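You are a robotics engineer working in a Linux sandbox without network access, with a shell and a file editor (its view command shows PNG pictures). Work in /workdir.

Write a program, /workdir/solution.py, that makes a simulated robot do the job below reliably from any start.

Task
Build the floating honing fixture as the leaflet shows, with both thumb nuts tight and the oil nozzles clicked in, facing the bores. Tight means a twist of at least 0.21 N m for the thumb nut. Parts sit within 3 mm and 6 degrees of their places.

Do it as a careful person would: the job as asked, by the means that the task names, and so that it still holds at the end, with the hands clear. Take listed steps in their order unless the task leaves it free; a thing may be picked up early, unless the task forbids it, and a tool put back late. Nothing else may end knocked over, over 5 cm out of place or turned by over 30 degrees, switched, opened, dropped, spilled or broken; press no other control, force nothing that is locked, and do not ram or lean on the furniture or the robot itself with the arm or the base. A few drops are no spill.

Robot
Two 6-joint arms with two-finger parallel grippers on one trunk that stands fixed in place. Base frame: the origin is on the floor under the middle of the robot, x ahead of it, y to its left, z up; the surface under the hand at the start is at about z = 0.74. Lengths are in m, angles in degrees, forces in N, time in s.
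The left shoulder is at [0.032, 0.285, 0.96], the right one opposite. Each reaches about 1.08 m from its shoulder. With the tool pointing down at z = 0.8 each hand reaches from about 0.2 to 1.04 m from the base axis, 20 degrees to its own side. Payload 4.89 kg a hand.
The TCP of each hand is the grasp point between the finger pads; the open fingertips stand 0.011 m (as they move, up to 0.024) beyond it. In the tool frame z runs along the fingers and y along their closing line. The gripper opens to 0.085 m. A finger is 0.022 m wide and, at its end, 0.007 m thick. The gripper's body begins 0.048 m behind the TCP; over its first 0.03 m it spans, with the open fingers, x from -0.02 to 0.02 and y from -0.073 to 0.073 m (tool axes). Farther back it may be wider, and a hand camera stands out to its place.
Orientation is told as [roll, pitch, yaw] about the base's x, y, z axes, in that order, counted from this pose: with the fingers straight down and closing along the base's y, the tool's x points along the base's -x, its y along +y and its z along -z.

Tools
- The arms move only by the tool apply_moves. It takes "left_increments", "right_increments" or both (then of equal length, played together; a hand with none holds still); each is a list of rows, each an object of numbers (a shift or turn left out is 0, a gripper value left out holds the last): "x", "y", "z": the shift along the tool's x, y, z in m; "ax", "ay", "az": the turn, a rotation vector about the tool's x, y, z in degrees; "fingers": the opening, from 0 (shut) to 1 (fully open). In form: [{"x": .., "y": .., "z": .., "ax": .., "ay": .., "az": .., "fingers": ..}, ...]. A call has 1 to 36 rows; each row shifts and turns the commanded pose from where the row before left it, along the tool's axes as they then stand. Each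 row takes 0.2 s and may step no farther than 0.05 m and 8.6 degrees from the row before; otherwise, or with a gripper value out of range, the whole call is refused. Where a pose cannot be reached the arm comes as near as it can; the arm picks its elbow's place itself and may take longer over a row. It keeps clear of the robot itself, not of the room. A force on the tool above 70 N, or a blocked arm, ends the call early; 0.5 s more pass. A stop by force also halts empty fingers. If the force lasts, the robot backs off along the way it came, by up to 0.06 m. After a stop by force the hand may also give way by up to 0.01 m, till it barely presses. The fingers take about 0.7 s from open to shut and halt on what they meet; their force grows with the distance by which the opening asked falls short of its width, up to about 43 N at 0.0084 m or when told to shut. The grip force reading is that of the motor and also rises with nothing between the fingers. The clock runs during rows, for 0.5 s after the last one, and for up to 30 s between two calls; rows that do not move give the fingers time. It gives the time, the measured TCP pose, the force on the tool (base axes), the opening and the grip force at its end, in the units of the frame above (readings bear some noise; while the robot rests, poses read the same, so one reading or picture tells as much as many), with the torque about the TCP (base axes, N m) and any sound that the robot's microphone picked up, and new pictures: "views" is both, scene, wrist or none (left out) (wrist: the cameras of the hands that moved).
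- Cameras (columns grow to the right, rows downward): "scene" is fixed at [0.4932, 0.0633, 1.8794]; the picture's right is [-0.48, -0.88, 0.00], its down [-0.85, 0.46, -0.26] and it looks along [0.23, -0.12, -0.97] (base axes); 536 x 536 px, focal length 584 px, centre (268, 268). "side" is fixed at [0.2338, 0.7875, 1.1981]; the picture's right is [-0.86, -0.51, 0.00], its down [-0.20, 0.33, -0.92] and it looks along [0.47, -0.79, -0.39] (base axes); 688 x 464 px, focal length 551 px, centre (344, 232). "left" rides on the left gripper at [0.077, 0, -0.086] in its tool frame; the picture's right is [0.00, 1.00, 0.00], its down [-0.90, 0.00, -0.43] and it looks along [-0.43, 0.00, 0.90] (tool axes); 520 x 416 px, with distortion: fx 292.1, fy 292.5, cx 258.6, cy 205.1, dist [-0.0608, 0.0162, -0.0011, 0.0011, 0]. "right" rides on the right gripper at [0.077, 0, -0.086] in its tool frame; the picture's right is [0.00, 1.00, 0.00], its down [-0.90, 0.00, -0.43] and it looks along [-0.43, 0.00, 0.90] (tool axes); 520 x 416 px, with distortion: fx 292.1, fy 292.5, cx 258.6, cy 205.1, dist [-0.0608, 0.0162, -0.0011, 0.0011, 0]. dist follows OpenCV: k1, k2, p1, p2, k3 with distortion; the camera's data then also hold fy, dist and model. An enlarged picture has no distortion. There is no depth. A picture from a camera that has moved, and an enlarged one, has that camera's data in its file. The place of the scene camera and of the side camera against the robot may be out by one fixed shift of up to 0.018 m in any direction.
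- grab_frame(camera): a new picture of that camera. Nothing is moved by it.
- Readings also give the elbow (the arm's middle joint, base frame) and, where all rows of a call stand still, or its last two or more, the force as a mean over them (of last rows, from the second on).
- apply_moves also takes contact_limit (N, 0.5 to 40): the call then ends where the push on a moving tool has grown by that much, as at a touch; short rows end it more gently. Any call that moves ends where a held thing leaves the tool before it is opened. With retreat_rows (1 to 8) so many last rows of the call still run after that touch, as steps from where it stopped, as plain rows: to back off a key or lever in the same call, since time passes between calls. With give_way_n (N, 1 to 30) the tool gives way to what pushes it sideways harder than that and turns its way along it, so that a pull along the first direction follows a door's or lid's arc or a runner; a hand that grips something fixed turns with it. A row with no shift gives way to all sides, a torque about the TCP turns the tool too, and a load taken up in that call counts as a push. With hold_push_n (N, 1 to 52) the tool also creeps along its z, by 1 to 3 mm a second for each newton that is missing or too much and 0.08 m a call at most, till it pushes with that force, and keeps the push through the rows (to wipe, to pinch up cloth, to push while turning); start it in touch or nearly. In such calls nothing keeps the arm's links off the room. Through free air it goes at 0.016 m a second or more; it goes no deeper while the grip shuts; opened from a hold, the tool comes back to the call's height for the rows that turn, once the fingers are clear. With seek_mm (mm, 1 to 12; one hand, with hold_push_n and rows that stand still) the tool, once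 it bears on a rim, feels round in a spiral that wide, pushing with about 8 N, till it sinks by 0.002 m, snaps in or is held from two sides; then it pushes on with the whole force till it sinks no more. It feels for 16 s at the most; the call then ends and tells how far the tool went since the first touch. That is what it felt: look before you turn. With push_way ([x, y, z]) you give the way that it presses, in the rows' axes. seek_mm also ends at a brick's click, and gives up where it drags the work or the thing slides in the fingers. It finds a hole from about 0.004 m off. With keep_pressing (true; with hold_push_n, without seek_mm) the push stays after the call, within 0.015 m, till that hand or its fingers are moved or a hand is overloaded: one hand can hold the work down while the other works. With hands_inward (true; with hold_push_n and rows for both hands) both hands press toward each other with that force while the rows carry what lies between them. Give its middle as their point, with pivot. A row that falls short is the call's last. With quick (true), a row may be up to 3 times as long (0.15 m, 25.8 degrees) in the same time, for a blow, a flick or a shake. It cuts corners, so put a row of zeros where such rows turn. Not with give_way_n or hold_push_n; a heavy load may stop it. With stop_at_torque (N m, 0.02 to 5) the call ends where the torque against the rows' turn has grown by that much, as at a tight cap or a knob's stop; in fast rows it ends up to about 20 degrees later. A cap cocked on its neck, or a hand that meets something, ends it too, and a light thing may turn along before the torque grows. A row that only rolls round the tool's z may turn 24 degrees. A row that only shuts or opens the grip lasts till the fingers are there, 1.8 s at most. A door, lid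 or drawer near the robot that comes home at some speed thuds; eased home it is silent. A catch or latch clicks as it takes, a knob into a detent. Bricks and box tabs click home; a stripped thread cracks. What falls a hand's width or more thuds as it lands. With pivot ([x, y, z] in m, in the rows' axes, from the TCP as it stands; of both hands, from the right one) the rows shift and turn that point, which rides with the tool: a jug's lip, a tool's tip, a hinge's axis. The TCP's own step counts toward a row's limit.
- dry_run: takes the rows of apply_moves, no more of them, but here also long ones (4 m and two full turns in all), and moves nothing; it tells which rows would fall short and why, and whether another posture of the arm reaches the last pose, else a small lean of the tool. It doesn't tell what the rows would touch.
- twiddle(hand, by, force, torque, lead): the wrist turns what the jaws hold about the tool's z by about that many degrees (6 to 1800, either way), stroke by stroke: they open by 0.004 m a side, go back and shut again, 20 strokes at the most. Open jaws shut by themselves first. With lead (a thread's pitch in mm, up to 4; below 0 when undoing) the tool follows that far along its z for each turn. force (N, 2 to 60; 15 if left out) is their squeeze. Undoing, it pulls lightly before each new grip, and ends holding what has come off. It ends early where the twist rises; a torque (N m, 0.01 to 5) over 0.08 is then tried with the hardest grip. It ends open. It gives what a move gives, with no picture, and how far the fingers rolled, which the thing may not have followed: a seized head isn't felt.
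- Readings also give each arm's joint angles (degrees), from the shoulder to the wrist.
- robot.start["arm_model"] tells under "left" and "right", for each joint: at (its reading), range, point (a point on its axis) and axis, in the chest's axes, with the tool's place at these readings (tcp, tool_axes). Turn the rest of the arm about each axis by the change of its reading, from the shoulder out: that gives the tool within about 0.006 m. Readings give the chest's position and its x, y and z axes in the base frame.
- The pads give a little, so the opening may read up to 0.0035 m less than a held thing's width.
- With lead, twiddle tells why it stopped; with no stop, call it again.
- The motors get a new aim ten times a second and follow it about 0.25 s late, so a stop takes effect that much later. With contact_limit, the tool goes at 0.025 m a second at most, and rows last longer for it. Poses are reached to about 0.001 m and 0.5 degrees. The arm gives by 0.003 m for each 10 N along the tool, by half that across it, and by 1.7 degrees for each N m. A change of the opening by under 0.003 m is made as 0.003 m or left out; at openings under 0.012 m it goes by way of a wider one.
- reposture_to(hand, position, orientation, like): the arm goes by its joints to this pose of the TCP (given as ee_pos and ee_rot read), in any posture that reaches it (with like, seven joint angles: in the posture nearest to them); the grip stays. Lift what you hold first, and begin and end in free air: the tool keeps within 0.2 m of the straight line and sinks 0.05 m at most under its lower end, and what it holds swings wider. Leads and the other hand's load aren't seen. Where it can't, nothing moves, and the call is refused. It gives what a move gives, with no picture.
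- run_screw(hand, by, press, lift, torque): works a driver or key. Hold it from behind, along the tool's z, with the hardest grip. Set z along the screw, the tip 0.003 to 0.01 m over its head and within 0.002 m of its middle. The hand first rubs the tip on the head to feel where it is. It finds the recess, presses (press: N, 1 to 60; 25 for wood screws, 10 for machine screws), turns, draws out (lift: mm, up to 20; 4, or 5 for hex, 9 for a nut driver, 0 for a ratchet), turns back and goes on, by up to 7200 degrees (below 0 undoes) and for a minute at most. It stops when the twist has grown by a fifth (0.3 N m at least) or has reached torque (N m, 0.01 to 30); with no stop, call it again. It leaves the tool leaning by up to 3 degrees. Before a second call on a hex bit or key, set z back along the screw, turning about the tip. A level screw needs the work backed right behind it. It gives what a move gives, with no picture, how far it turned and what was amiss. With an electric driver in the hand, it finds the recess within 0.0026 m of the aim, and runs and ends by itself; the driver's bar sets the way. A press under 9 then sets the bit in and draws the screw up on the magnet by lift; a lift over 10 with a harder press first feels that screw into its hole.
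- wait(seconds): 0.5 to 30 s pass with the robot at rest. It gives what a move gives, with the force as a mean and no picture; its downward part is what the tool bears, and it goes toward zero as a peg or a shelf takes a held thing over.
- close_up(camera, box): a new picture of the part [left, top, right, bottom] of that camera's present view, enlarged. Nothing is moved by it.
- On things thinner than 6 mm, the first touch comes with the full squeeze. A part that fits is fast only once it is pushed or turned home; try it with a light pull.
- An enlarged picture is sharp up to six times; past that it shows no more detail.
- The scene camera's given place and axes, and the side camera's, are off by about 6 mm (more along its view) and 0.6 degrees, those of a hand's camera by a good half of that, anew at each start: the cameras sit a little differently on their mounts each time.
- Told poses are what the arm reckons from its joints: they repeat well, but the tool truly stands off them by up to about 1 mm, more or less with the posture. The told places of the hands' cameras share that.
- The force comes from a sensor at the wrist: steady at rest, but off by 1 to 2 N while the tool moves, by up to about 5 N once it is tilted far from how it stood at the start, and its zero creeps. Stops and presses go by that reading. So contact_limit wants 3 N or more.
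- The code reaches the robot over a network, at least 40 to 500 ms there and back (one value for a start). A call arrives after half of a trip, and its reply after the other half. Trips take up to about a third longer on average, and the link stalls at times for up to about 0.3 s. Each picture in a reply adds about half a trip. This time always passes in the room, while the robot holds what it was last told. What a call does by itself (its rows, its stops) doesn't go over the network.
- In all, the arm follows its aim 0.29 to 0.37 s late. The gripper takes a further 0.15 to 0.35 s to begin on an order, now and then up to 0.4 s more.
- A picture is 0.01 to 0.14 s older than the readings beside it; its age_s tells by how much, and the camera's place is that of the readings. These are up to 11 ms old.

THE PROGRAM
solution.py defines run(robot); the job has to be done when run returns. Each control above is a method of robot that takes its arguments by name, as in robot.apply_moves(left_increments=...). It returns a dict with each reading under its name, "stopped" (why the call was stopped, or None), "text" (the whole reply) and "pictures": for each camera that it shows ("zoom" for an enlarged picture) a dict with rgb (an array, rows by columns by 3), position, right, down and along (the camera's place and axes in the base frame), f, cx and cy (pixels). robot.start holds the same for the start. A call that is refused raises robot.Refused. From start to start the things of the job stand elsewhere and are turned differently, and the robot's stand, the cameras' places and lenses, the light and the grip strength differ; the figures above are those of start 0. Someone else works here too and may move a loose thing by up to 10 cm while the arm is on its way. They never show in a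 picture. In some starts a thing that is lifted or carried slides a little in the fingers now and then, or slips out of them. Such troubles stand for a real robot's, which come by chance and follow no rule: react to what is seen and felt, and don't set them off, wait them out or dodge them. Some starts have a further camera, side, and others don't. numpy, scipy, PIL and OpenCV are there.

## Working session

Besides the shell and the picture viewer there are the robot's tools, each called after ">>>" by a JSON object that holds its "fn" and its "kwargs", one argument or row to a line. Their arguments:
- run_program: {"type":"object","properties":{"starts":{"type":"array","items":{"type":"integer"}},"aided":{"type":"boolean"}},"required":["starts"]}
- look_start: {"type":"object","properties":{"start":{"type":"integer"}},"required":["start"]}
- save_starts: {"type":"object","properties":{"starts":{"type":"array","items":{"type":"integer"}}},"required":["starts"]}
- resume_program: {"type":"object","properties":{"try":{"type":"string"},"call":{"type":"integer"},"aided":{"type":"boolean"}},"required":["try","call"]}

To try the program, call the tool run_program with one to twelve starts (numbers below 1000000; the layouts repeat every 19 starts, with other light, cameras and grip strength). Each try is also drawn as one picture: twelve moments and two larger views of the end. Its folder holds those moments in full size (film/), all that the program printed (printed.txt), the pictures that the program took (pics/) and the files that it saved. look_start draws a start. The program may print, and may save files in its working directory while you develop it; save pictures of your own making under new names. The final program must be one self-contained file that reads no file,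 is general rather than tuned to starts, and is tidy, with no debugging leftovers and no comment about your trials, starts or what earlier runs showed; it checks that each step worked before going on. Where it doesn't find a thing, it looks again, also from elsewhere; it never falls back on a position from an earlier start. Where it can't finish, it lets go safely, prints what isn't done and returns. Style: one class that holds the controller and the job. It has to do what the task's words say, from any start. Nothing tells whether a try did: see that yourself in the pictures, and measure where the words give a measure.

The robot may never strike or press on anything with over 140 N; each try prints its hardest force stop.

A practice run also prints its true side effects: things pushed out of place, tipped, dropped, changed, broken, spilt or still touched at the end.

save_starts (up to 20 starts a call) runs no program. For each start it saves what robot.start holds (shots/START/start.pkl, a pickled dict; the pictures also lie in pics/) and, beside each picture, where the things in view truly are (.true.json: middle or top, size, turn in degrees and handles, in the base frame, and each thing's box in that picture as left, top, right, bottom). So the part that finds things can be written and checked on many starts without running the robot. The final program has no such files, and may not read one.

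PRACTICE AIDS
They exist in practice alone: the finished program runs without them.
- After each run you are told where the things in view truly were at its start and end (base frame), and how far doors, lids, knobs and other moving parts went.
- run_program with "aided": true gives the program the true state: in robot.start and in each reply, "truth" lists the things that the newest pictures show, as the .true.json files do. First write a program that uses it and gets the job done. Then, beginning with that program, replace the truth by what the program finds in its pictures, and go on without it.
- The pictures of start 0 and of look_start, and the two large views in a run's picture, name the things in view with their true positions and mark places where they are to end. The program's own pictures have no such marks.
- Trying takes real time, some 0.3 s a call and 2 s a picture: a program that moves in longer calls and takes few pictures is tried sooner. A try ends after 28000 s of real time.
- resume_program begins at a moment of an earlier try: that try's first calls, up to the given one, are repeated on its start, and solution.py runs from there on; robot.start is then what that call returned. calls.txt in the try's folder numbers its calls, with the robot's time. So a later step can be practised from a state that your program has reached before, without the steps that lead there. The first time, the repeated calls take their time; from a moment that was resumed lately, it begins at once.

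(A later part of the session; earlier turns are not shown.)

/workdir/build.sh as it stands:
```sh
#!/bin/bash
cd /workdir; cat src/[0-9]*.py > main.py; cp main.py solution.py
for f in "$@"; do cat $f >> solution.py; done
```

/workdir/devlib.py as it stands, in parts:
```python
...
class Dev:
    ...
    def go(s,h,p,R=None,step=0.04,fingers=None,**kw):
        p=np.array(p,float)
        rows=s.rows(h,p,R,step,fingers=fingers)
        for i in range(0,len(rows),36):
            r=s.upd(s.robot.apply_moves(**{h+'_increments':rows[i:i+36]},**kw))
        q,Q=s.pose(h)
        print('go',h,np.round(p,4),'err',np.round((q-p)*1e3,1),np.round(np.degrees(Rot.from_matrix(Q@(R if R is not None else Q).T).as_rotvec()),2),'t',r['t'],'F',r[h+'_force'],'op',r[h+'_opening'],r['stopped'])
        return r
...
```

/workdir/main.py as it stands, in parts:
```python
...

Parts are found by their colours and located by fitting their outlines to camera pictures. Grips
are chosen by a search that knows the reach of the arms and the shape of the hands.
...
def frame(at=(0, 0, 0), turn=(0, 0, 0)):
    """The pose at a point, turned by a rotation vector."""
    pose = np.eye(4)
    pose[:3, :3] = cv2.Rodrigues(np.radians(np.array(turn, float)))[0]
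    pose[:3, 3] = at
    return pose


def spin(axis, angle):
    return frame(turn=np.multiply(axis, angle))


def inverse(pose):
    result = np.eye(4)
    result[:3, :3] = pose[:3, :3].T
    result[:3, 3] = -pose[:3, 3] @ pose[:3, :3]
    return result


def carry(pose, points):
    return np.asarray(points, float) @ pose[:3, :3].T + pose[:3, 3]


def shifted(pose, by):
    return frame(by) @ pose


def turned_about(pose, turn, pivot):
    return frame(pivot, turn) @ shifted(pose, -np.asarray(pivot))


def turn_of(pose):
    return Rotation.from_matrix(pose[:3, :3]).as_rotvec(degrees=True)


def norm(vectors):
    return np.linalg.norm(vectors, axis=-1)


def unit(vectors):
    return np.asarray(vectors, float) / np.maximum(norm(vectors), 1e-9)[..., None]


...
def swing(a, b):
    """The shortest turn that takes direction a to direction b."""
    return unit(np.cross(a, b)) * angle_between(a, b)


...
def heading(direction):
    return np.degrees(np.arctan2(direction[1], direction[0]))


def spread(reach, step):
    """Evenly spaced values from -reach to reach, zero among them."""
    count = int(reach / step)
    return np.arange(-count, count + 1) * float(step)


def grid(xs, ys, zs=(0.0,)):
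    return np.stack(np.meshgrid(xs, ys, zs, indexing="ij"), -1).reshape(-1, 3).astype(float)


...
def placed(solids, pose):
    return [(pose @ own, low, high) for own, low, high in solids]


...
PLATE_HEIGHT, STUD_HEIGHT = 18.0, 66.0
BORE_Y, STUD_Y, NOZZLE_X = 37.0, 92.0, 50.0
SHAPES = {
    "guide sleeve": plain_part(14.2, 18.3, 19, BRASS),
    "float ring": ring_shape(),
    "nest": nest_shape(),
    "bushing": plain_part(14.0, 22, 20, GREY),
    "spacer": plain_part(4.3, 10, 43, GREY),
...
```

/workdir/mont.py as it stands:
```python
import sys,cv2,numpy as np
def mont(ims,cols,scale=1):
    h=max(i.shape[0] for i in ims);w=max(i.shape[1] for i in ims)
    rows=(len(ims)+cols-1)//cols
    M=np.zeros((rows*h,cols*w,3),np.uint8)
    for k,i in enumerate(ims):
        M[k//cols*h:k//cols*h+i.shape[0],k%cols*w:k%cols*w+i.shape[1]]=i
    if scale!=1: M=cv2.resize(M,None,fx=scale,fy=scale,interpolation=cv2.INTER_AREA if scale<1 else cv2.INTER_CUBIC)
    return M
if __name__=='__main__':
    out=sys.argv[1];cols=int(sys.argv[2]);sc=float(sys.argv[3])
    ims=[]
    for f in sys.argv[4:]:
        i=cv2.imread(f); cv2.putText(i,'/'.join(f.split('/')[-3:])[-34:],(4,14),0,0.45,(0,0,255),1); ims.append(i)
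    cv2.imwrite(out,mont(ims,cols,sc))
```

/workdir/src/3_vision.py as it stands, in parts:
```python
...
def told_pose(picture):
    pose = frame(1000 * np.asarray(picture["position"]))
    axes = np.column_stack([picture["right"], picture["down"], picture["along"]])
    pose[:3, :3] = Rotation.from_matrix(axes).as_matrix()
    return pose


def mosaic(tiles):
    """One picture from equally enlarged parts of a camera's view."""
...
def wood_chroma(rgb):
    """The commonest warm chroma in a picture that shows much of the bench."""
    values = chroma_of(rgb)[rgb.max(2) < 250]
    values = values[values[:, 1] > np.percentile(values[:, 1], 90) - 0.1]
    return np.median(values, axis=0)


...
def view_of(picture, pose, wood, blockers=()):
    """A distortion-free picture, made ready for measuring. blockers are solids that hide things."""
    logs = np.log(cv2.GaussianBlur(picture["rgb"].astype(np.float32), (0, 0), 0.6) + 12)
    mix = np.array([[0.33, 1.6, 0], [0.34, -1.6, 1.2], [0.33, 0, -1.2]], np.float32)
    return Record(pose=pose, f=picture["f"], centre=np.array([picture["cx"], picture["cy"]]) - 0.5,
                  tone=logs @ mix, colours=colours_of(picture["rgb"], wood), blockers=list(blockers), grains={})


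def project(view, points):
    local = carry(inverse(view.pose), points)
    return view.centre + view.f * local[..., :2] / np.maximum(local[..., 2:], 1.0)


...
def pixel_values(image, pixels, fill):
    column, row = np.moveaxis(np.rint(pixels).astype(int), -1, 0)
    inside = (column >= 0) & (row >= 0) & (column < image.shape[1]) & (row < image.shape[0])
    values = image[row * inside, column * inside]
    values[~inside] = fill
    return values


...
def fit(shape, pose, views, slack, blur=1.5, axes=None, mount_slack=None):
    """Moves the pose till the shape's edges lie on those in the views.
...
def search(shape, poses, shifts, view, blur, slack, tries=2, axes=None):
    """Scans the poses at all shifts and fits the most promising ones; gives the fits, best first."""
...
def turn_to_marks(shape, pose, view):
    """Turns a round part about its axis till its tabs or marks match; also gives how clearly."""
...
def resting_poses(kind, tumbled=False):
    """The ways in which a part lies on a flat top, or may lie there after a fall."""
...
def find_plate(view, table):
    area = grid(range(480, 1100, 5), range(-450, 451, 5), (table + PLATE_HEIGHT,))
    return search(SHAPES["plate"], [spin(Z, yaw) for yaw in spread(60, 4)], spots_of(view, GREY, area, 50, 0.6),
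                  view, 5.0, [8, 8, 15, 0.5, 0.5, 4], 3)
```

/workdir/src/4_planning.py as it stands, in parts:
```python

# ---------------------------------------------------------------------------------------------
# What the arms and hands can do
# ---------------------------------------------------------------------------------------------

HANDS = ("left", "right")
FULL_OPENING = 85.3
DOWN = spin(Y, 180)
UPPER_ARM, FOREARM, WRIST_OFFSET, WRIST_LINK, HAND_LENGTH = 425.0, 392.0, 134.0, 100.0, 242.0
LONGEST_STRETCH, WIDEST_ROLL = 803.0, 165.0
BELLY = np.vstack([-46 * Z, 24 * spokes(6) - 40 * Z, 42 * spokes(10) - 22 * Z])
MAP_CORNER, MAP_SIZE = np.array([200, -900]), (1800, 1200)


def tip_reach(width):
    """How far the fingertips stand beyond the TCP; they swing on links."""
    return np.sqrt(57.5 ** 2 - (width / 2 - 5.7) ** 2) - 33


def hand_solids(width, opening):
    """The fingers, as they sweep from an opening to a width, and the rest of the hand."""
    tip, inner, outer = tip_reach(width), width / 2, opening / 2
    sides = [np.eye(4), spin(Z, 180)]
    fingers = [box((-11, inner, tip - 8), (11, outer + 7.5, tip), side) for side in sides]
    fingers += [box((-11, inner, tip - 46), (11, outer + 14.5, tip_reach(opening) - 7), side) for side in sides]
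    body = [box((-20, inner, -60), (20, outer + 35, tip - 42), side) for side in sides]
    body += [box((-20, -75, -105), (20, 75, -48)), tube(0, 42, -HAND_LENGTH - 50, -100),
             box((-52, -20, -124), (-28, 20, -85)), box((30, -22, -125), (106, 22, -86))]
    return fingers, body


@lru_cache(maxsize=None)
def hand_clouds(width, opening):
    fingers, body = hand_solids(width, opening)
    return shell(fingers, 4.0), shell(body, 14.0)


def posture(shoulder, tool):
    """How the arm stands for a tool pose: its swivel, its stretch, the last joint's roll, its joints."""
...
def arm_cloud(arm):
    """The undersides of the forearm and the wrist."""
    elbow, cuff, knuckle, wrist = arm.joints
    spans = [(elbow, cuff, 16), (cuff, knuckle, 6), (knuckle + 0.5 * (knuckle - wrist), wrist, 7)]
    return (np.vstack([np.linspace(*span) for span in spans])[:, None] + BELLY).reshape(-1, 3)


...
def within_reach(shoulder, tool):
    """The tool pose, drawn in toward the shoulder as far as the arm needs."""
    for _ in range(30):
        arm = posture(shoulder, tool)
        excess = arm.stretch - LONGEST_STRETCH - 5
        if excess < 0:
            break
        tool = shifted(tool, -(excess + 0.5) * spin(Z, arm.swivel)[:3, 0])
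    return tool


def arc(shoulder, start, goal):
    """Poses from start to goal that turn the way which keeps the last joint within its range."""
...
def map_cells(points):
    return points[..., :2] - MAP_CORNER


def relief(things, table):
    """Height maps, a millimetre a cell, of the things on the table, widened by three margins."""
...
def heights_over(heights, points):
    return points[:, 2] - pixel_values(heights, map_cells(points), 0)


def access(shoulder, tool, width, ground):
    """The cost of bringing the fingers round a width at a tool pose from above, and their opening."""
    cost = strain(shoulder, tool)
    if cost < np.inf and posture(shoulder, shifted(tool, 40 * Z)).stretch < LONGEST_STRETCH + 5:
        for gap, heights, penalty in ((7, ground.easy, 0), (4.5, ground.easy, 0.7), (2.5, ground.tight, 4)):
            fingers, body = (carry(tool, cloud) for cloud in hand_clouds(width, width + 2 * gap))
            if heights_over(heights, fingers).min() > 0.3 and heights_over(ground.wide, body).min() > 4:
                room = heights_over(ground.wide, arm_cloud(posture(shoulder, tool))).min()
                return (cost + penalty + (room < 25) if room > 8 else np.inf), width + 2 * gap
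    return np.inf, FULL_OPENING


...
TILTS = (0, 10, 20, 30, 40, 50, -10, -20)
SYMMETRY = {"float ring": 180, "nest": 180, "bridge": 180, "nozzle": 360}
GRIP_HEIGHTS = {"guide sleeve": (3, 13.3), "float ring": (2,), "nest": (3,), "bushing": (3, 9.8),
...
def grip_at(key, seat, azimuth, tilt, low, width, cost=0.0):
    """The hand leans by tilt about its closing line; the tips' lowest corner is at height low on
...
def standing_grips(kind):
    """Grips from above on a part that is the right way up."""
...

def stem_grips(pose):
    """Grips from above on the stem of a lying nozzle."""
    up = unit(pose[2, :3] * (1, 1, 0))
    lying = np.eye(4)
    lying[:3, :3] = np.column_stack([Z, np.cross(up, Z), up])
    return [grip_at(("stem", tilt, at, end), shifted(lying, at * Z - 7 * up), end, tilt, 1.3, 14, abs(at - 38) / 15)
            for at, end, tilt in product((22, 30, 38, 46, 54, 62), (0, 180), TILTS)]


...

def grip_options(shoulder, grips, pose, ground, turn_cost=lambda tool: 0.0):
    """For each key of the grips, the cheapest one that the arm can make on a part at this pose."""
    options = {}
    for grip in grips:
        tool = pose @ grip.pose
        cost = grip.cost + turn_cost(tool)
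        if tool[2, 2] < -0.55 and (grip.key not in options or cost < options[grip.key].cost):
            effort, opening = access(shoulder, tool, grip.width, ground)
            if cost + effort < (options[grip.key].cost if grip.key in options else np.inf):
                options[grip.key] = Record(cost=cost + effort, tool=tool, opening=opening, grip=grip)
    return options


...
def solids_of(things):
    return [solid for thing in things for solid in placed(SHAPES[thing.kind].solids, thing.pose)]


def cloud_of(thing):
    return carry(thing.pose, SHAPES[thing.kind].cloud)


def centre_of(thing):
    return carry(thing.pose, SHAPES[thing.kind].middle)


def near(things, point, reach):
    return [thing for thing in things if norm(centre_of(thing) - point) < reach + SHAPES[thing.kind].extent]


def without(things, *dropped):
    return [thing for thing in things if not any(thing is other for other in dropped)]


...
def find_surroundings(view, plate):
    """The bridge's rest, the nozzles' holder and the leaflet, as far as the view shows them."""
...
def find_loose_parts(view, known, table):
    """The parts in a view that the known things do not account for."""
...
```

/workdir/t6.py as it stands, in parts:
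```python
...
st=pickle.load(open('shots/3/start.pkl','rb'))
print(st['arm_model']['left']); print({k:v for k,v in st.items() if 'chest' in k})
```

View /workdir/v/a.png

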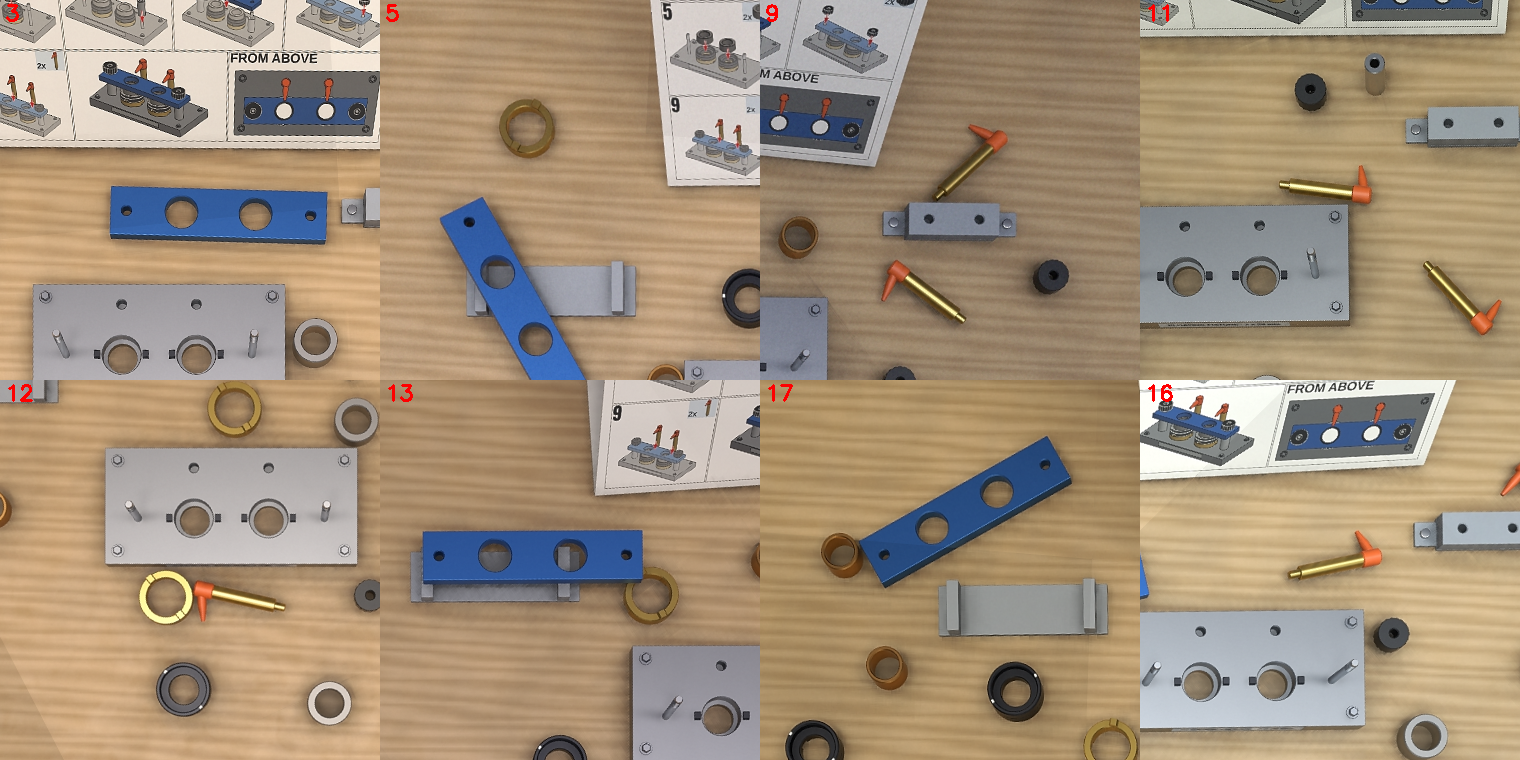

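```bash
cd /workdir && python3 - <<'EOF'
s=open('src/4_planning.py').read()
a=s.index('def stem_grips'); b=s.index('def grip_options')
s=s[:a]+'''def lying_frame(pose, at, way):
    """The frame at a point of a part with x along a way of the part, y level and z upward."""
    seat, side = frame(at), unit(np.cross(pose[2, :3], way))
    seat[:3, :3] = np.column_stack([way, side, np.cross(way, side)])
    return seat


def lying_nozzle_grips(pose):
    """Grips on the stem; where there is no room for them, one on the spout."""
    grips = []
    for end, tilt in product((0, 180), TILTS):
        for at in (22, 30, 38, 46, 54, 62):
            stem = lying_frame(pose, at * Z, Z) @ frame(-7 * Z)
            grips.append(grip_at(("stem", tilt, at, end), stem, end, tilt, 1.3, 14, abs(at - 38) / 15))
        if tilt <= 30 and abs(pose[2, 0]) < 0.4:
            spout = lying_frame(pose, (20, 0, 81), unit(X - pose[2, 0] * pose[2, :3])) @ frame(-4 * Z)
            if np.dot((spout @ spin(Z, end))[:3, 0], X) * tilt >= 0 or tilt == 10:
                grips.append(grip_at(("spout", tilt, end), spout, end, tilt, 1.3, 8, 14))
    return grips


def grips_of(kind, pose):
    if kind == "nozzle" and pose[2, 2] < 0.8:
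        return lying_nozzle_grips(pose)
    return standing_grips(kind)


'''+s[b:]
s=s.replace("LONGEST_STRETCH, WIDEST_ROLL = 803.0, 165.0","LONGEST_STRETCH, WIDEST_ROLL = 807.0, 167.0")
s=s.replace("excess = arm.stretch - LONGEST_STRETCH - 5","excess = arm.stretch - LONGEST_STRETCH - 4").replace(".stretch < LONGEST_STRETCH + 5",".stretch < LONGEST_STRETCH + 4")
s+='''

# ---------------------------------------------------------------------------------------------
# The leaflet's steps: the kind, the places on the plate, and how far a part goes in after it meets
# ---------------------------------------------------------------------------------------------


def pair(x, y, z, yaw=0):
    return [frame((x, side * y, z), yaw * Z) for side in (1, -1)]


STEPS = (
    ("guide sleeve", pair(0, BORE_Y, -12), 12),
    ("float ring", pair(0, BORE_Y, 0), 7),
    ("nest", pair(0, BORE_Y, 12), 4),
    ("bushing", pair(0, BORE_Y, 22), 8),
    ("spacer", pair(0, STUD_Y, 0), STUD_HEIGHT),
    ("bridge", [frame(43 * Z)], STUD_HEIGHT - 43),
    ("thumb nut", pair(0, STUD_Y, 55), STUD_HEIGHT - 55),
    ("nozzle", pair(NOZZLE_X, BORE_Y, -10, 180), 10),
)


def twins(kind, pose):
    """The poses in which a part looks as it does in this one."""
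    return [pose @ spin(Z, turn) for turn in range(0, 360, SYMMETRY.get(kind, 15))]


def levelled(kind, pose, height):
    """The part as it would lie on a flat top at that height, with the least turn."""
    shape = SHAPES[kind]
    ups = [resting[2, :3] for resting in resting_poses(kind)] if kind == "nozzle" else [Z]
    up = max((pose[:3, :3] @ up for up in ups), key=lambda way: way[2])
    pose = turned_about(pose, swing(up, Z), carry(pose, shape.middle))
    return shifted(pose, (height - carry(pose, shape.cloud)[:, 2].min()) * Z)
'''
open('src/4_planning.py','w').write(s)
EOF
cat > src/5_job.py <<'EOF'


# ---------------------------------------------------------------------------------------------
# The controller and the job. A step that goes wrong raises RuntimeError and is tried again.
# ---------------------------------------------------------------------------------------------

HOVER = 60.0
TABLE_GUESS = 740.0


class FixtureBuilder:
    def __init__(self, robot):
        self.robot = robot
        self.readings = dict(robot.start)
        self.lenses = robot.start["pictures"]
        self.shoulders = {hand: self.shoulder_of(hand) for hand in HANDS}
        self.mounts = {hand: inverse(self.tool(hand)) @ told_pose(self.lenses[hand]) for hand in HANDS}
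        self.corrections = {camera: np.eye(4) for camera in self.lenses}
        self.woods = {camera: wood_chroma(picture["rgb"]) for camera, picture in self.lenses.items()}
        self.holds = dict.fromkeys(HANDS)
        self.plate = None
        self.plate_poses = {}
        self.things = []
        self.table = TABLE_GUESS

    # ---- Moving -------------------------------------------------------------------------------

    def shoulder_of(self, hand):
        points = self.readings["arm_model"][hand]["point"]
        local = np.array([points[0][0], points[0][1], points[1][2]])
        return 1000 * (self.readings["chest position"] + local @ np.array(self.readings["chest axes"]))

    def tool(self, hand):
        pose = frame(1000 * np.array(self.readings[hand + "_ee_pos"]))
        pose[:3, :3] = Rotation.from_euler("xyz", self.readings[hand + "_ee_rot"], degrees=True).as_matrix()
        return pose @ DOWN

    def opening(self, hand):
        return 1000 * self.readings[hand + "_opening"]

    def call(self, control, **arguments):
        """Runs a control of the robot, notes its readings and sees that nothing has left the fingers."""
        self.readings.update(getattr(self.robot, control)(**arguments))
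        for hand, hold in self.holds.items():
            if hold and self.opening(hand) < hold.width - 6:
                self.holds[hand] = None
                raise RuntimeError(f"the {hold.part.kind} has slipped out of the {hand} hand")
        return self.readings["stopped"]

    def play(self, hand, rows, **options):
        """Plays rows till they end or are stopped; tells why they were stopped."""
        for first in range(0, len(rows), 36):
            stopped = self.call("apply_moves", **{hand + "_increments": rows[first:first + 36]}, **options)
            if stopped:
                return stopped
        return None

    def move(self, hand, *goals, stride=32.0, **options):
        rows, pose = [], self.tool(hand)
        for goal in goals:
            way = inverse(pose) @ goal
            count = int(max(norm(way[:3, 3]) / stride, norm(turn_of(way)) / 8.3)) + 1
            turn = turn_of(way) / count
            for index in range(count):
                shift = way[:3, 3] @ frame(turn=index * turn)[:3, :3] / count / 1000
                rows.append(dict(zip(("x", "y", "z", "ax", "ay", "az"), map(float, (*shift, *turn)))))
            pose = goal
        return self.play(hand, rows, **options)

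    def miss(self, hand, goal):
        """How far the tool is off a pose, a degree counting as two millimetres."""
        way = inverse(self.tool(hand)) @ goal
        return max(norm(way[:3, 3]), 2 * norm(turn_of(way)))

    def reach(self, hand, *goals, within=3.0, **options):
        """Moves through free air and sees that the last pose is reached."""
        stopped = self.move(hand, *goals, **options)
        for _ in range(2):
            if not stopped and self.miss(hand, goals[-1]) > within:
                stopped = self.move(hand, goals[-1], **options)
        if stopped or self.miss(hand, goals[-1]) > 6:
            raise RuntimeError(f"the {hand} hand did not get through: {stopped or 'out of reach'}")

    def rise(self, hand, height):
        self.reach(hand, within_reach(self.shoulders[hand], shifted(self.tool(hand), height * Z)), stride=15)

    def set_opening(self, hand, opening):
        if abs(self.opening(hand) - opening) > 2:
            self.play(hand, [{"fingers": float(np.clip(opening / FULL_OPENING, 0, 1))}])

    def travel(self, hand, goal):
        """Up, across and down to a pose, with the hand, its load and the arm clear of all things."""
        shoulder, hold, start = self.shoulders[hand], self.holds[hand], self.tool(hand)
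        if self.miss(hand, goal) < 2:
            return
        self.park(self.other(hand), unless_holding=True)
        clouds = hand_clouds(hold.width, hold.width) if hold else hand_clouds(0, FULL_OPENING)
        load = np.vstack([*clouds, carry(hold.grip, SHAPES[hold.part.kind].cloud[::5])] if hold else clouds)
        heights, way = self.ground().wide, arc(shoulder, start, goal)
        for _ in range(2):
            way = [within_reach(shoulder, pose) for pose in way]
            level = max(pose[2, 3] + 22 - heights_over(heights, np.vstack(
                [carry(pose, load), arm_cloud(posture(shoulder, pose))])).min() for pose in way)
            way = [shifted(pose, max(0, level - pose[2, 3]) * Z) for pose in way]
        way = [within_reach(shoulder, pose) for pose in way]
        if way[0][2, 3] > start[2, 3] + 3:
            self.reach(hand, way[0], within=6, stride=20)
        self.reach(hand, *way[1:], stride=45)
        goal = within_reach(shoulder, goal)
        if self.miss(hand, goal) > 3:
            self.reach(hand, goal, stride=20, contact_limit=12)

    @staticmethod
    def other(hand):
        return HANDS[hand == "left"]

    def park(self, hand, unless_holding=False):
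        """Takes a hand to its own side, out of the other's way and out of the scene camera's."""
        shoulder, start = self.shoulders[hand], self.tool(hand)
        goal = frame(shoulder + (300, 130 * np.sign(shoulder[1]), 40)) @ DOWN
        if self.miss(hand, goal) > 20 and not (unless_holding and self.holds[hand]):
            way = [within_reach(shoulder, shifted(pose, max(0, self.table + 190 - pose[2, 3]) * Z))
                   for pose in arc(shoulder, start, goal)]
            self.reach(hand, way[0], within=6, stride=20)
            self.reach(hand, *way[1:], within=6, stride=45)

    # ---- Looking ------------------------------------------------------------------------------

    def ground(self, *ignored):
        held = [hold.part for hold in self.holds.values() if hold]
        return relief(without(self.things, *ignored, *held), self.table)

    def close_up(self, camera, box_of_pixels):
        return self.robot.close_up(camera=camera, box=[int(edge) for edge in box_of_pixels])["pictures"]["zoom"]

    def scene_view(self):
        for hand in HANDS:
            self.park(hand)
        height, width = self.lenses["scene"]["rgb"].shape[:2]
        size = np.array([width, height]) // 3 + 2
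        corners = product(*(np.linspace(0, end, 3).astype(int) for end in (width, height) - size))
        picture = mosaic([self.close_up("scene", (*corner, *(corner + size))) for corner in corners])
        return view_of(picture, told_pose(picture) @ self.corrections["scene"], self.woods["scene"])

    def hand_view(self, hand, points=None):
        """A view from a hand's camera, enlarged to the given points."""
        lens, tool = self.lenses[hand], self.tool(hand)
        size = np.array(lens["rgb"].shape[1::-1])
        low, span = np.zeros(2), size
        if points is not None:
            camera = Record(pose=tool @ self.mounts[hand], f=lens["f"], centre=np.array([lens["cx"], lens["cy"]]))
            pixels = np.clip(project(camera, points), 0, size)
            span = size * np.clip(((np.ptp(pixels, axis=0) + 30) / size).max(), 0.2, 1)
            low = np.clip((pixels.min(0) + pixels.max(0) - span) / 2, 0, size - span)
        picture = self.close_up(hand, (*low, *(low + span)))
        opening = self.holds[hand].width if self.holds[hand] else self.opening(hand)
        fingers, body = hand_solids(opening, opening)
        return view_of(picture, told_pose(picture) @ self.corrections[hand], self.woods[hand],
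                       placed(fingers + body[:3], tool))

    def aim_camera(self, hand, point, roll, height):
        """Puts the hand's camera that high over a point, the hand rolled against its arm."""
        shoulder = self.shoulders[hand]
        tool = spin(Z, posture(shoulder, frame(point) @ DOWN).swivel - roll) @ DOWN
        camera = tool @ self.mounts[hand]
        self.travel(hand, within_reach(shoulder, shifted(
            tool, point - camera[:3, 3] + 0.7 * height * camera[:3, 2] / camera[2, 2] * (1, 1, 0) + height * Z)))
        self.set_opening(hand, FULL_OPENING)

    def touch_plate(self, hand):
        """The height at which this hand's fingertips meet the plate."""
        ground, shoulder = self.ground(), self.shoulders[hand]
        spots = carry(self.plate.pose, grid((-30, 30), spread(75, 15)))
        yaw = heading(self.plate.pose[:3, 0])
        tools = [frame(spot + (tip_reach(0) + 2) * Z, yaw * Z) @ DOWN for spot in spots]
        tool = min(tools, key=lambda pose: access(shoulder, pose, 0, ground)[0] + 0.004 * abs(pose[1, 3] - spots[:, 1].mean()))
        self.travel(hand, shifted(tool, 25 * Z))
        self.set_opening(hand, 0)
        self.reach(hand, shifted(tool, 8 * Z), contact_limit=6)
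        if not self.move(hand, shifted(tool, -14 * Z), stride=1.2, contact_limit=4):
            raise RuntimeError("the fingers did not meet the plate")
        height = self.tool(hand)[2, 3] - tip_reach(0)
        self.rise(hand, 30)
        return height

    def calibrate(self, hand):
        """Finds how the hand's camera sits, and where the plate is for this arm, from several views."""
        shape, views, cameras = SHAPES["plate"], [], []
        for roll, height in ((-110, 230), (0, 290), (110, 210)):
            self.aim_camera(hand, carry(self.plate.pose, 12 * X), roll, height)
            views.append(self.hand_view(hand))
            views[-1].blockers += solids_of(thing for thing in self.things if thing.loose)
            cameras.append(views[-1].pose)
        fits = [search(shape, [self.plate.pose], grid(spread(40, 2), spread(40, 2)), view, 3.0,
                       [5, 5, 20, 0.01, 0.01, 2], 1)[0] for view in views]
        self.move_world(frame(np.mean([found.pose[:3, 3] for found in fits], axis=0),
                              np.mean([heading(found.pose[:3, 0]) for found in fits]) * Z))
        pose = self.plate.pose.copy()
        pose[2, 3] = self.touch_plate(hand)
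        result = fit(shape, pose, views, [5, 5, 0.01, 0.01, 0.01, 2], 4.0, mount_slack=[4, 4, 4, 0.6, 0.6, 0.6])
        if result.support < 0.6:
            raise RuntimeError(f"the {hand} camera does not show the plate clearly")
        self.corrections[hand] = self.corrections[hand] @ result.mount
        self.plate_poses[hand] = result.pose
        self.move_world(result.pose)

    def move_world(self, plate_pose):
        """Takes everything known along with a better measure of the plate."""
        change = plate_pose @ inverse(self.plate.pose)
        for thing in self.things:
            thing.pose = change @ thing.pose
        camera = told_pose(self.lenses["scene"])
        self.corrections["scene"] = inverse(camera) @ change @ camera @ self.corrections["scene"]
        self.table = plate_pose[2, 3] - PLATE_HEIGHT

    def get_bearings(self):
        view = self.scene_view()
        plates = find_plate(view, self.table)
        if not plates or plates[0].merit < 0.5:
            raise RuntimeError("the base plate is not to be seen")
        found = plates[0].pose
        pose = frame((*found[:2, 3], self.table + PLATE_HEIGHT), heading(found[:3, 0]) * Z)
        change = pose @ inverse(found)
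        view.pose = change @ view.pose
        fit(SHAPES["plate"], pose, [view], [0.01] * 6, 2.0, mount_slack=[5, 5, 5, 0.3, 0.3, 0.3])
        self.corrections["scene"] = inverse(told_pose(self.lenses["scene"])) @ view.pose
        self.plate = Record(kind="plate", pose=pose, loose=False)
        self.things = [self.plate] + find_surroundings(view, self.plate)
        self.things += find_loose_parts(view, self.things, self.table)
        for hand in HANDS:
            self.calibrate(hand)

    def survey(self):
        view = self.scene_view()
        self.things = [thing for thing in self.things if not thing.loose]
        self.things += find_loose_parts(view, self.things, self.table)

    def inspect(self, hand, part):
        """Measures a part closely with the hand's camera."""
        shape = SHAPES[part.kind]
        view = self.hand_view(hand, centre_of(part) + grid(*[(-shape.extent - 8, shape.extent + 8)] * 2))
        view.blockers += solids_of(near(without(self.things, part), centre_of(part), 60))
        lowest = cloud_of(part)[:, 2].min()
        poses, lifts = [part.pose], (0,)
        if part.kind in ("bridge", "nozzle") or lowest > self.table + 3:
            lifts = [lift for lift in spread(15, 3) if lowest + lift > self.table - 4]
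        if part.kind == "nozzle":
            poses = [turned_about(part.pose, turn * Z, centre_of(part)) for turn in (0, -4, 4)]
        fits = search(shape, poses, grid(spread(14, 2), spread(14, 2), lifts), view, 2.0, [3, 3, 4, 6, 6, 6])
        if not fits or fits[0].merit < 0.45:
            raise RuntimeError(f"the {part.kind} is no longer where it was")
        pose = fits[0].pose
        if part.kind in ("float ring", "nest") and pose[2, 2] > 0.8:
            pose = fit(shape, turn_to_marks(shape, pose, view)[0], [view], [2, 2, 3, 4, 4, 3], 0.6).pose
        elif part.kind not in SYMMETRY and pose[2, 2] > 0.8:
            pose = frame(pose[:3, 3], swing(Z, pose[:3, 2]))
        flat = levelled(part.kind, pose, self.table)
        if abs(carry(pose, shape.cloud) - carry(flat, shape.cloud)).max() < 3.5:
            pose = fit(shape, flat, [view], [2, 2, 0.05, 0.05, 0.05, 2], 1.5, np.eye(4)).pose
        part.pose = pose
        part.seen_from = self.tool(hand)

    def inspect_hold(self, hand):
        """Measures how the part sits in the fingers; it may have slid."""
        hold, tool = self.holds[hand], self.tool(hand)
        shape, pose = SHAPES[hold.part.kind], tool @ hold.grip
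        view = self.hand_view(hand, carry(pose, shape.cloud[::7]))
        pads = carry(tool, (tip_reach(hold.width) - 5) * Z)
        poses = [turned_about(pose, turn * tool[:3, 1], pads) for turn in spread(16, 4)]
        shifts = grid(spread(9, 1.5), (0,), spread(9, 1.5)) @ tool[:3, :3].T
        fits = [fit(shape, pose, [view], [1, 0.5, 0.3, 0.5, 1.5, 2], 1.0, tool)]
        fits += search(shape, poses, shifts, view, 1.5, [3, 0.7, 3, 1.5, 6, 3], 2, tool)
        best = max(fits, key=lambda found: found.merit + 0.05 * (found is fits[0]))
        if best.merit < 0.4:
            raise RuntimeError(f"the {hold.part.kind} sits askew in the {hand} hand")
        hold.grip = inverse(tool) @ best.pose

    def inspect_plate(self, hand):
        """Measures the plate anew for this arm as it now stands."""
        view, hold = self.hand_view(hand), self.holds[hand]
        view.blockers += placed(SHAPES[hold.part.kind].solids, self.tool(hand) @ hold.grip)
        view.blockers += solids_of(near(without(self.things, self.plate, hold.part), self.plate.pose[:3, 3], 140))
        found = fit(SHAPES["plate"], self.plate_poses[hand], [view], [0.8, 0.8, 0.01, 0.01, 0.01, 0.1], 1.2)
        return found.pose if found.support > 0.5 else self.plate_poses[hand]

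    # ---- Planning -----------------------------------------------------------------------------

    def pick_options(self, hand, part, ground):
        tool = self.tool(hand)

        def turn_cost(pose):
            way = inverse(tool) @ shifted(pose, HOVER * Z)
            return min(norm(way[:3, 3]) / 30 + np.arccos(np.clip((np.trace(way) - 2) / 2, -1, 1)), 0.8)

        return grip_options(self.shoulders[hand], grips_of(part.kind, part.pose), part.pose, ground, turn_cost)

    def covered(self, part, ground):
        return np.mean(heights_over(ground.tight, cloud_of(part)) < -5) > 0.06

    def plan(self, kind, places):
        """The next grip: on a part that can go straight to a place, else on one to set down nearer."""
        plans = []
        for part in (thing for thing in self.things if thing.loose and thing.kind == kind):
            ground = self.ground(part)
            for hand in HANDS:
                picks = self.pick_options(hand, part, ground)
                plans += [Record(cost=pick.cost + 7, hand=hand, part=part, pick=pick, place=None) for pick in picks.values()]
                for place in places if picks else ():
                    puts = grip_options(self.shoulders[hand], standing_grips(kind), self.plate.pose @ place, ground)
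                    plans += [Record(cost=picks[key].cost + 2 * puts[key].cost, hand=hand, part=part, pick=picks[key], place=place)
                              for key in picks.keys() & puts.keys()]
        if not plans:
            raise RuntimeError(f"no {kind} can be gripped")
        return min(plans, key=lambda plan: plan.cost)

    def free_spot(self, hand):
        """A tool pose that sets the held part down on a clear spot which both arms reach."""
        hold, shoulder, ground = self.holds[hand], self.shoulders[hand], self.ground()
        kind, tool = hold.part.kind, self.tool(hand)
        pose = levelled(kind, tool @ hold.grip, self.table)
        pose = shifted(pose, -carry(pose, SHAPES[kind].middle) * (1, 1, 0))
        room = cv2.distanceTransform((ground.tight < self.table + 1).astype(np.uint8), cv2.DIST_L2, 3)
        footprint, choices = carry(pose, SHAPES[kind].cloud[::23]), []
        for turn, spot in product(range(0, 360, 30), grid(range(530, 780, 20), spread(300, 20))):
            gap = pixel_values(room, map_cells(carry(frame(spot, turn * Z), footprint)), 0).min()
            if gap > 22:
                far = max(norm((spot - each)[:2]) for each in self.shoulders.values())
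                goal = frame(spot, turn * Z) @ pose @ inverse(hold.grip)
                cost = max(0, 55 - gap) / 6 + max(0, far - 800) / 15 + norm((spot - tool[:3, 3])[:2]) / 200
                choices.append((cost + norm(turn_of(inverse(tool) @ goal)) / 120, goal))
        best = Record(cost=np.inf)
        for cost, goal in sorted(choices, key=lambda choice: choice[0]):
            if cost < best.cost:
                effort, opening = access(shoulder, goal, hold.width, ground)
                best = min(best, Record(cost=cost + effort, tool=goal, opening=opening), key=lambda each: each.cost)
        if best.cost == np.inf:
            raise RuntimeError("there is no free spot on the table")
        return best

    def put_option(self, hand, target):
        """The best tool pose that brings the held part to a target."""
        hold, ground, tool = self.holds[hand], self.ground(), self.tool(hand)
        options = []
        for pose in twins(hold.part.kind, target):
            goal = pose @ inverse(hold.grip)
            cost, opening = access(self.shoulders[hand], shifted(goal, 1.5 * Z), hold.width, ground)
            options.append(Record(cost=cost + norm(turn_of(inverse(tool) @ goal)) / 60, tool=goal, opening=opening))
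        best = min(options, key=lambda option: option.cost)
        if best.cost == np.inf:
            raise RuntimeError(f"the {hold.part.kind} cannot be put in as it is held")
        return best

    # ---- Handling -----------------------------------------------------------------------------

    def close_on(self, hand, part, width):
        self.set_opening(hand, 0)
        if abs(self.opening(hand) + 1 - width) > 4.5:
            raise RuntimeError(f"the {hand} hand has missed the {part.kind}")
        grip = inverse(self.tool(hand)) @ part.pose
        self.holds[hand] = Record(part=part, grip=grip, width=width)

    def grasp(self, hand, part, pick):
        self.set_opening(hand, pick.opening)
        self.reach(hand, shifted(pick.tool, 35 * Z), within=1.0, stride=15)
        if self.move(hand, pick.tool, stride=4, contact_limit=6) and self.tool(hand)[2, 3] > pick.tool[2, 3] + 2:
            raise RuntimeError(f"the fingers met something beside the {part.kind}")
        self.close_on(hand, part, pick.grip.width)
        self.rise(hand, 25)

    def let_go(self, hand, opening):
        hold, self.holds[hand] = self.holds[hand], None
        hold.part.pose = self.tool(hand) @ hold.grip
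        hold.part.seen_from = None
        self.set_opening(hand, opening)
        self.rise(hand, HOVER)
        self.set_opening(hand, FULL_OPENING)

    def set_aside(self, hand):
        spot = self.free_spot(hand)
        self.travel(hand, shifted(spot.tool, 25 * Z))
        self.move(hand, shifted(spot.tool, -4 * Z), stride=3, contact_limit=4)
        self.let_go(hand, spot.opening)

    def fetch(self, kind, places):
        """Ends with a part of this kind in a hand, gripped so that it can go to one of the places."""
        for _ in range(12):
            plan = self.plan(kind, places)
            hand, part, hover = plan.hand, plan.part, shifted(plan.pick.tool, HOVER * Z)
            way = inverse(self.tool(hand)) @ hover
            if getattr(part, "seen_from", None) is None or self.miss(hand, part.seen_from) > 1 or norm(way[:3, 3]) > 25 or norm(turn_of(way)) > 25:
                self.travel(hand, hover)
                self.set_opening(hand, FULL_OPENING)
                self.inspect(hand, part)
                continue
            self.grasp(hand, part, plan.pick)
            if plan.place is not None:
                return hand, plan.place
            self.set_aside(hand)
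        raise RuntimeError(f"no good grip on the {kind} was found")

    def bring_over(self, hand, place, depth):
        """Lines the held part up just above its place; gives the tool's pose at the seat."""
        put = self.put_option(hand, self.plate_poses[hand] @ place)
        self.travel(hand, shifted(put.tool, (depth + 16) * Z))
        self.inspect_hold(hand)
        put = self.put_option(hand, self.inspect_plate(hand) @ place)
        self.reach(hand, shifted(put.tool, (depth + 5) * Z), within=0.6, stride=8)
        return put

    def insert(self, hand, place, depth):
        put = self.bring_over(hand, place, depth)
        self.move(hand, shifted(put.tool, -2.5 * Z), stride=2.5, contact_limit=9)
        if self.tool(hand)[2, 3] > put.tool[2, 3] + 2:
            raise RuntimeError("it does not go in")
        part = self.holds[hand].part
        self.let_go(hand, put.opening)
        part.loose = False
EOF
cat > tail_dev.py <<'EOF'

import sys,time,pickle; sys.path.insert(0,'/workdir')
from devwrap import wrap
def run(robot):
    job=wrap(FixtureBuilder,globals())(robot)
    try:
        job.get_bearings()
        for kind,places,depth in STEPS[:6]:
            places=list(places)
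            while places:
                hand,place=job.fetch(kind,places)
                job.insert(hand,place,depth)
                places=[p for p in places if p is not place]
    finally:
        job.finish_log()
EOF
cat > devwrap.py <<'EOF'
"""Development-only logging wrapper."""
import numpy as np, pickle, time, cv2, traceback
np.set_printoptions(precision=1,suppress=True,linewidth=220)
def wrap(Base,G):
    LOG=open('log.txt','w'); turn_of=G['turn_of']; inverse=G['inverse']; SH=G['SHAPES']
    def ps(p): return f"{p[:3,3]} tilt{G['angle_between'](p[:3,2],[0,0,np.sign(p[2,2]) or 1]):.1f} yaw{G['heading'](p[:3,0]):.1f}"
    def d(a,b): w=inverse(a)@b; return f"{w[:3,3]}{turn_of(w)}"
    class Dev(Base):
        n=0; depth=0; calls=0; pics=0
        def log(s,*a): print(f"[{s.calls} {s.readings['t']:.0f}s]"+' '*s.depth,*a,file=LOG,flush=True)
        def call(s,control,**k):
            s.calls+=1
            try: return Base.call(s,control,**k)
            finally:
                r=s.readings; h=k.get('hand') or ('left' if 'left_increments' in k else 'right')
                if r['stopped'] or control!='apply_moves' or 'hold_push_n' in k or 'microphone' in r['text'] or 'sound' in r['text']:
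                    extra=[l for l in r['text'].split('\n') if not l.startswith(('left_','right_','t:','chest'))]
                    s.log('  ~',control,{a:b for a,b in k.items() if 'incr' not in a},r[h+'_ee_pos'],'F',r[h+'_force'],'T',r[h+'_torque'],'op',r[h+'_opening'],' | '.join(extra)[:330])
        def close_up(s,cam,box):
            s.calls+=1; p=Base.close_up(s,cam,box); s.last=p; return p
        def hand_view(s,hand,points=None):
            v=Base.hand_view(s,hand,points); v.rgb=s.last['rgb']; s.view=v; return v
        def snap(s,tag,items):
            v=s.view; im=v.rgb[:,:,::-1].copy()
            for kind,pose in items:
                P,T=G['visible_edges'](SH[kind],pose,v)
                if len(P):
                    for u in G['project'](v,G['carry'](pose,P)): cv2.circle(im,(int(round(u[0])),int(round(u[1]))),0,(0,255,0),-1)
            cv2.putText(im,f"{s.calls} {tag}",(4,14),0,.5,(0,0,255),1)
            cv2.imwrite(f'd{s.calls:04d}_{tag.replace(" ","_")}.jpg',im)
            pickle.dump(dict(rgb=v.rgb,pose=v.pose,f=v.f,centre=v.centre,blockers=v.blockers,items=items,tag=tag,table=s.table,tools={h:s.tool(h) for h in G['HANDS']},woods=s.woods),open(f'd{s.calls:04d}.pkl','wb'))
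            return ' '.join(f"{k[:3]}={x:.2f}" for k,x in G['judge'](SH[items[0][0]],items[0][1],[v]).items())
        def finish_log(s):
            s.log('cpu %.0f'%time.process_time())
        def calibrate(s,hand):
            Base.calibrate(s,hand); s.log('calib',hand,d(np.eye(4),s.corrections[hand]),'plate',ps(s.plate_poses[hand]))
        def get_bearings(s):
            Base.get_bearings(s); s.log('lack',{k:G['lacking'](s.things,k) for k in G['PART_COUNTS'] if G['lacking'](s.things,k)})
        def survey(s,*a,**k):
            Base.survey(s,*a,**k); s.log('survey',[(t.kind,*G['centre_of'](t).round().astype(int).tolist(),round(float(t.pose[2,2]),1)) for t in s.things if t.loose])
        def inspect(s,hand,part,*a,**k):
            old=part.pose
            try: return Base.inspect(s,hand,part,*a,**k)
            finally: s.log('inspect',hand,part.kind,ps(part.pose),'moved',part.pose[:3,3]-old[:3,3],s.snap('see '+part.kind,[(part.kind,part.pose)]))
        def inspect_hold(s,hand):
            h=s.holds[hand]; old=h.grip
            try: return Base.inspect_hold(s,hand)
            finally: s.log('hold',h.part.kind,'shift',h.grip[:3,3]-old[:3,3],turn_of(h.grip@inverse(old)),s.snap('hold '+h.part.kind,[(h.part.kind,s.tool(hand)@h.grip)]))
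        def inspect_plate(s,hand):
            p=Base.inspect_plate(s,hand); s.log('plate',d(s.plate_poses[hand],p),s.snap('plate',[('plate',p)])); return p
        def grasp(s,hand,part,pick):
            s.log('GRASP',hand,part.kind,pick.grip.key,'cost %.1f'%pick.cost,'open',pick.opening); Base.grasp(s,hand,part,pick)
        def close_on(s,hand,part,width):
            try: return Base.close_on(s,hand,part,width)
            finally: s.log('closed %.1f of %.1f'%(s.opening(hand),width),'F',s.readings[hand+'_force'],s.readings[hand+'_gripper_force'])
        def bring_over(s,hand,place,depth):
            put=Base.bring_over(s,hand,place,depth); s.put=put; s.log('over',d(put.tool,s.tool(hand)),'cost %.1f'%put.cost,ps(put.tool)); return put
        def let_go(s,hand,*a,**k):
            h=s.holds[hand]; s.log('LET GO',h.part.kind,'in plate frame',ps(inverse(s.plate_poses[hand])@s.tool(hand)@h.grip),'F',s.readings[hand+'_force'])
            return Base.let_go(s,hand,*a,**k)
    return Dev
EOF
./build.sh tail_dev.py && python3 -c "import solution"
```

```text
(no output)
```

>>> {"fn": "run_program", "kwargs": {
  "starts": [14]
}}

```text
start 14: the program crashed; ended at 110 s after 49 calls; force stops 0; side effects: none; picture: runs/008_start14/film.png
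truly, at the start (base frame, m): bronze guide sleeve middle [0.687, 0.477, 0.749], turned -61.0 degrees; brass float ring middle [0.662, 0.331, 0.748], turned 34.0 degrees; black nest middle [0.691, 0.124, 0.749], turned 81.0 degrees; raw bushing middle [0.981, 0.035, 0.75], turned -166.0 degrees; spacer sleeve middle [0.876, -0.222, 0.761], turned -153.0 degrees; bronze guide sleeve middle [0.907, 0.058, 0.749], turned -68.0 degrees; brass float ring middle [0.922, 0.13, 0.748], turned 169.0 degrees; black nest middle [1.015, 0.225, 0.749], turned 177.0 degrees; raw bushing middle [0.715, 0.008, 0.75], turned 66.0 degrees; spacer sleeve middle [0.82, -0.164, 0.761], turned -159.0 degrees; blue clamp bridge middle [0.914, 0.411, 0.746], turned -13.0 degrees; thumb nut middle [0.986, -0.11, 0.75], turned -121.0 degrees; oil nozzle middle [0.711, -0.087, 0.745], turned 156.0 degrees; thumb nut middle [0.697, -0.249, 0.75], turned 152.0 degrees; oil nozzle middle [0.947, -0.447, 0.745], turned -100.0 degrees
truly, at the end (base frame, m): bronze guide sleeve middle [0.752, 0.246, 0.749], turned -42.0 degrees; brass float ring middle [0.662, 0.331, 0.748], turned 34.0 degrees; black nest middle [0.691, 0.124, 0.749], turned 81.0 degrees; raw bushing middle [0.981, 0.035, 0.75], turned -166.0 degrees; spacer sleeve middle [0.876, -0.222, 0.761], turned -153.0 degrees; bronze guide sleeve middle [0.907, 0.058, 0.749], turned -68.0 degrees; brass float ring middle [0.922, 0.13, 0.748], turned 169.0 degrees; black nest middle [1.015, 0.225, 0.749], turned 177.0 degrees; raw bushing middle [0.715, 0.008, 0.75], turned 66.0 degrees; spacer sleeve middle [0.82, -0.164, 0.761], turned -159.0 degrees; blue clamp bridge middle [0.914, 0.411, 0.746], turned -13.0 degrees; thumb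 nut middle [0.986, -0.11, 0.75], turned -121.0 degrees; oil nozzle middle [0.711, -0.087, 0.745], turned 156.0 degrees; thumb nut middle [0.697, -0.249, 0.75], turned 152.0 degrees; oil nozzle middle [0.947, -0.447, 0.745], turned -100.0 degrees; leaflet middle [1.143, -0.041, 0.873], turned -91.0 degrees
Traceback (most recent call last):
  File "solution.py", line 1424, in run
    job.insert(hand,place,depth)
    ~~~~~~~~~~^^^^^^^^^^^^^^^^^^
  File "solution.py", line 1406, in insert
    put = self.bring_over(hand, place, depth)
  File "/workdir/devwrap.py", line 57, in bring_over
    put=Base.bring_over(s,hand,place,depth); s.put=put; s.log('over',d(put.tool,s.tool(hand)),'cost %.1f'%put.cost,ps(put.tool)); return put
  File "solution.py", line 1399, in bring_over
    self.travel(hand, shifted(put.tool, (depth + 16) * Z))
    ~~~~~~~~~~~^^^^^^^^^^^^^^^^^^^^^^^^^^^^^^^^^^^^^^^^^^^
  File "solution.py", line 1103, in travel
    self.reach(hand, *way[1:], stride=45)
    ~~~~~~~~~~^^^^^^^^^^^^^^^^^^^^^^^^^^^
  File "solution.py", line 1072, in reach
    stopped = self.move(hand, *goals, **options)
  File "solution.py", line 1063, in move
    return self.play(hand, rows, **options)
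           ~~~~~~~~~^^^^^^^^^^^^^^^^^^^^^^^
  File "solution.py", line 1048, in play
    stopped = self.call("apply_moves", **{hand + "_increments": rows[first:first + 36]}, **options)
  File "/workdir/devwrap.py", line 13, in call
    try: return Base.call(s,control,**k)
                ~~~~~~~~~^^^^^^^^^^^^^^^
  File "solution.py", line 1042, in call
    raise RuntimeError(f"the {hold.part.kind} has slipped out of the {hand} hand")
RuntimeError: the guide sleeve has slipped out of the left hand
```

```bash
cd /workdir && cat runs/008_start14/log.txt; python3 mont.py v/a.png 3 1 runs/008_start14/d*.jpg
```

```text
[23 44s]   ~ apply_moves {'contact_limit': 4} [0.7804, -0.0011, 0.7842] F [0.0, 0.6, 1.2] T [-0.06, -0.02, 0.01] op 0.0 left joints allow a turn about the tool's z of: [190.0, -150.0] | stopped in row 12 (left hand): the force on the tool changed by as much as was asked; the commanded pose now lies on the row's line, as far along as the tool got
[24 46s] calib left [ 1.3 -0.  -1.2][ 0.1 -0.3  0.4] plate [810.7  -1.4 760. ] tilt0.0 yaw-0.8
[36 78s]   ~ apply_moves {'contact_limit': 4} [0.7805, 0.0012, 0.784] F [0.5, 0.4, 1.0] T [-0.03, 0.03, 0.02] op 0.0 right joints allow a turn about the tool's z of: [150.0, -190.0] | stopped in row 9 (right hand): the force on the tool changed by as much as was asked; the commanded pose now lies on the row's line, as far along as the tool got
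[37 80s] calib right [-3.5  1.3 -3.2][-0.5 -0.2  0.1] plate [811.1   1.  759.8] tilt0.0 yaw0.4
[37 80s] lack {}
[42 94s] inspect left guide sleeve [688.2 475.8 741.8] tilt0.0 yaw-0.0 moved [ 3.6 -1.8 -0.3] sup=0.87 col=0.96 sig=0.99 mer=0.85
[42 94s] GRASP left guide sleeve (0, 13.3, 0) cost 1.2 open 50.6
[46 104s] closed 36.9 of 36.6 F [0.0, -0.3, 0.5] 31.3
[49 110s]   ~ apply_moves {} [0.7687, 0.1866, 0.8847] F [0.4, 0.3, -0.5] T [-0.04, 0.06, -0.02] op 0.0012 left joints allow a turn about the tool's z of: [220.0, -120.0] | heard: thud | stopped in row 11 (left hand): the held thing left the tool; the commanded pose is now the measured one
[49 110s] cpu 15
```

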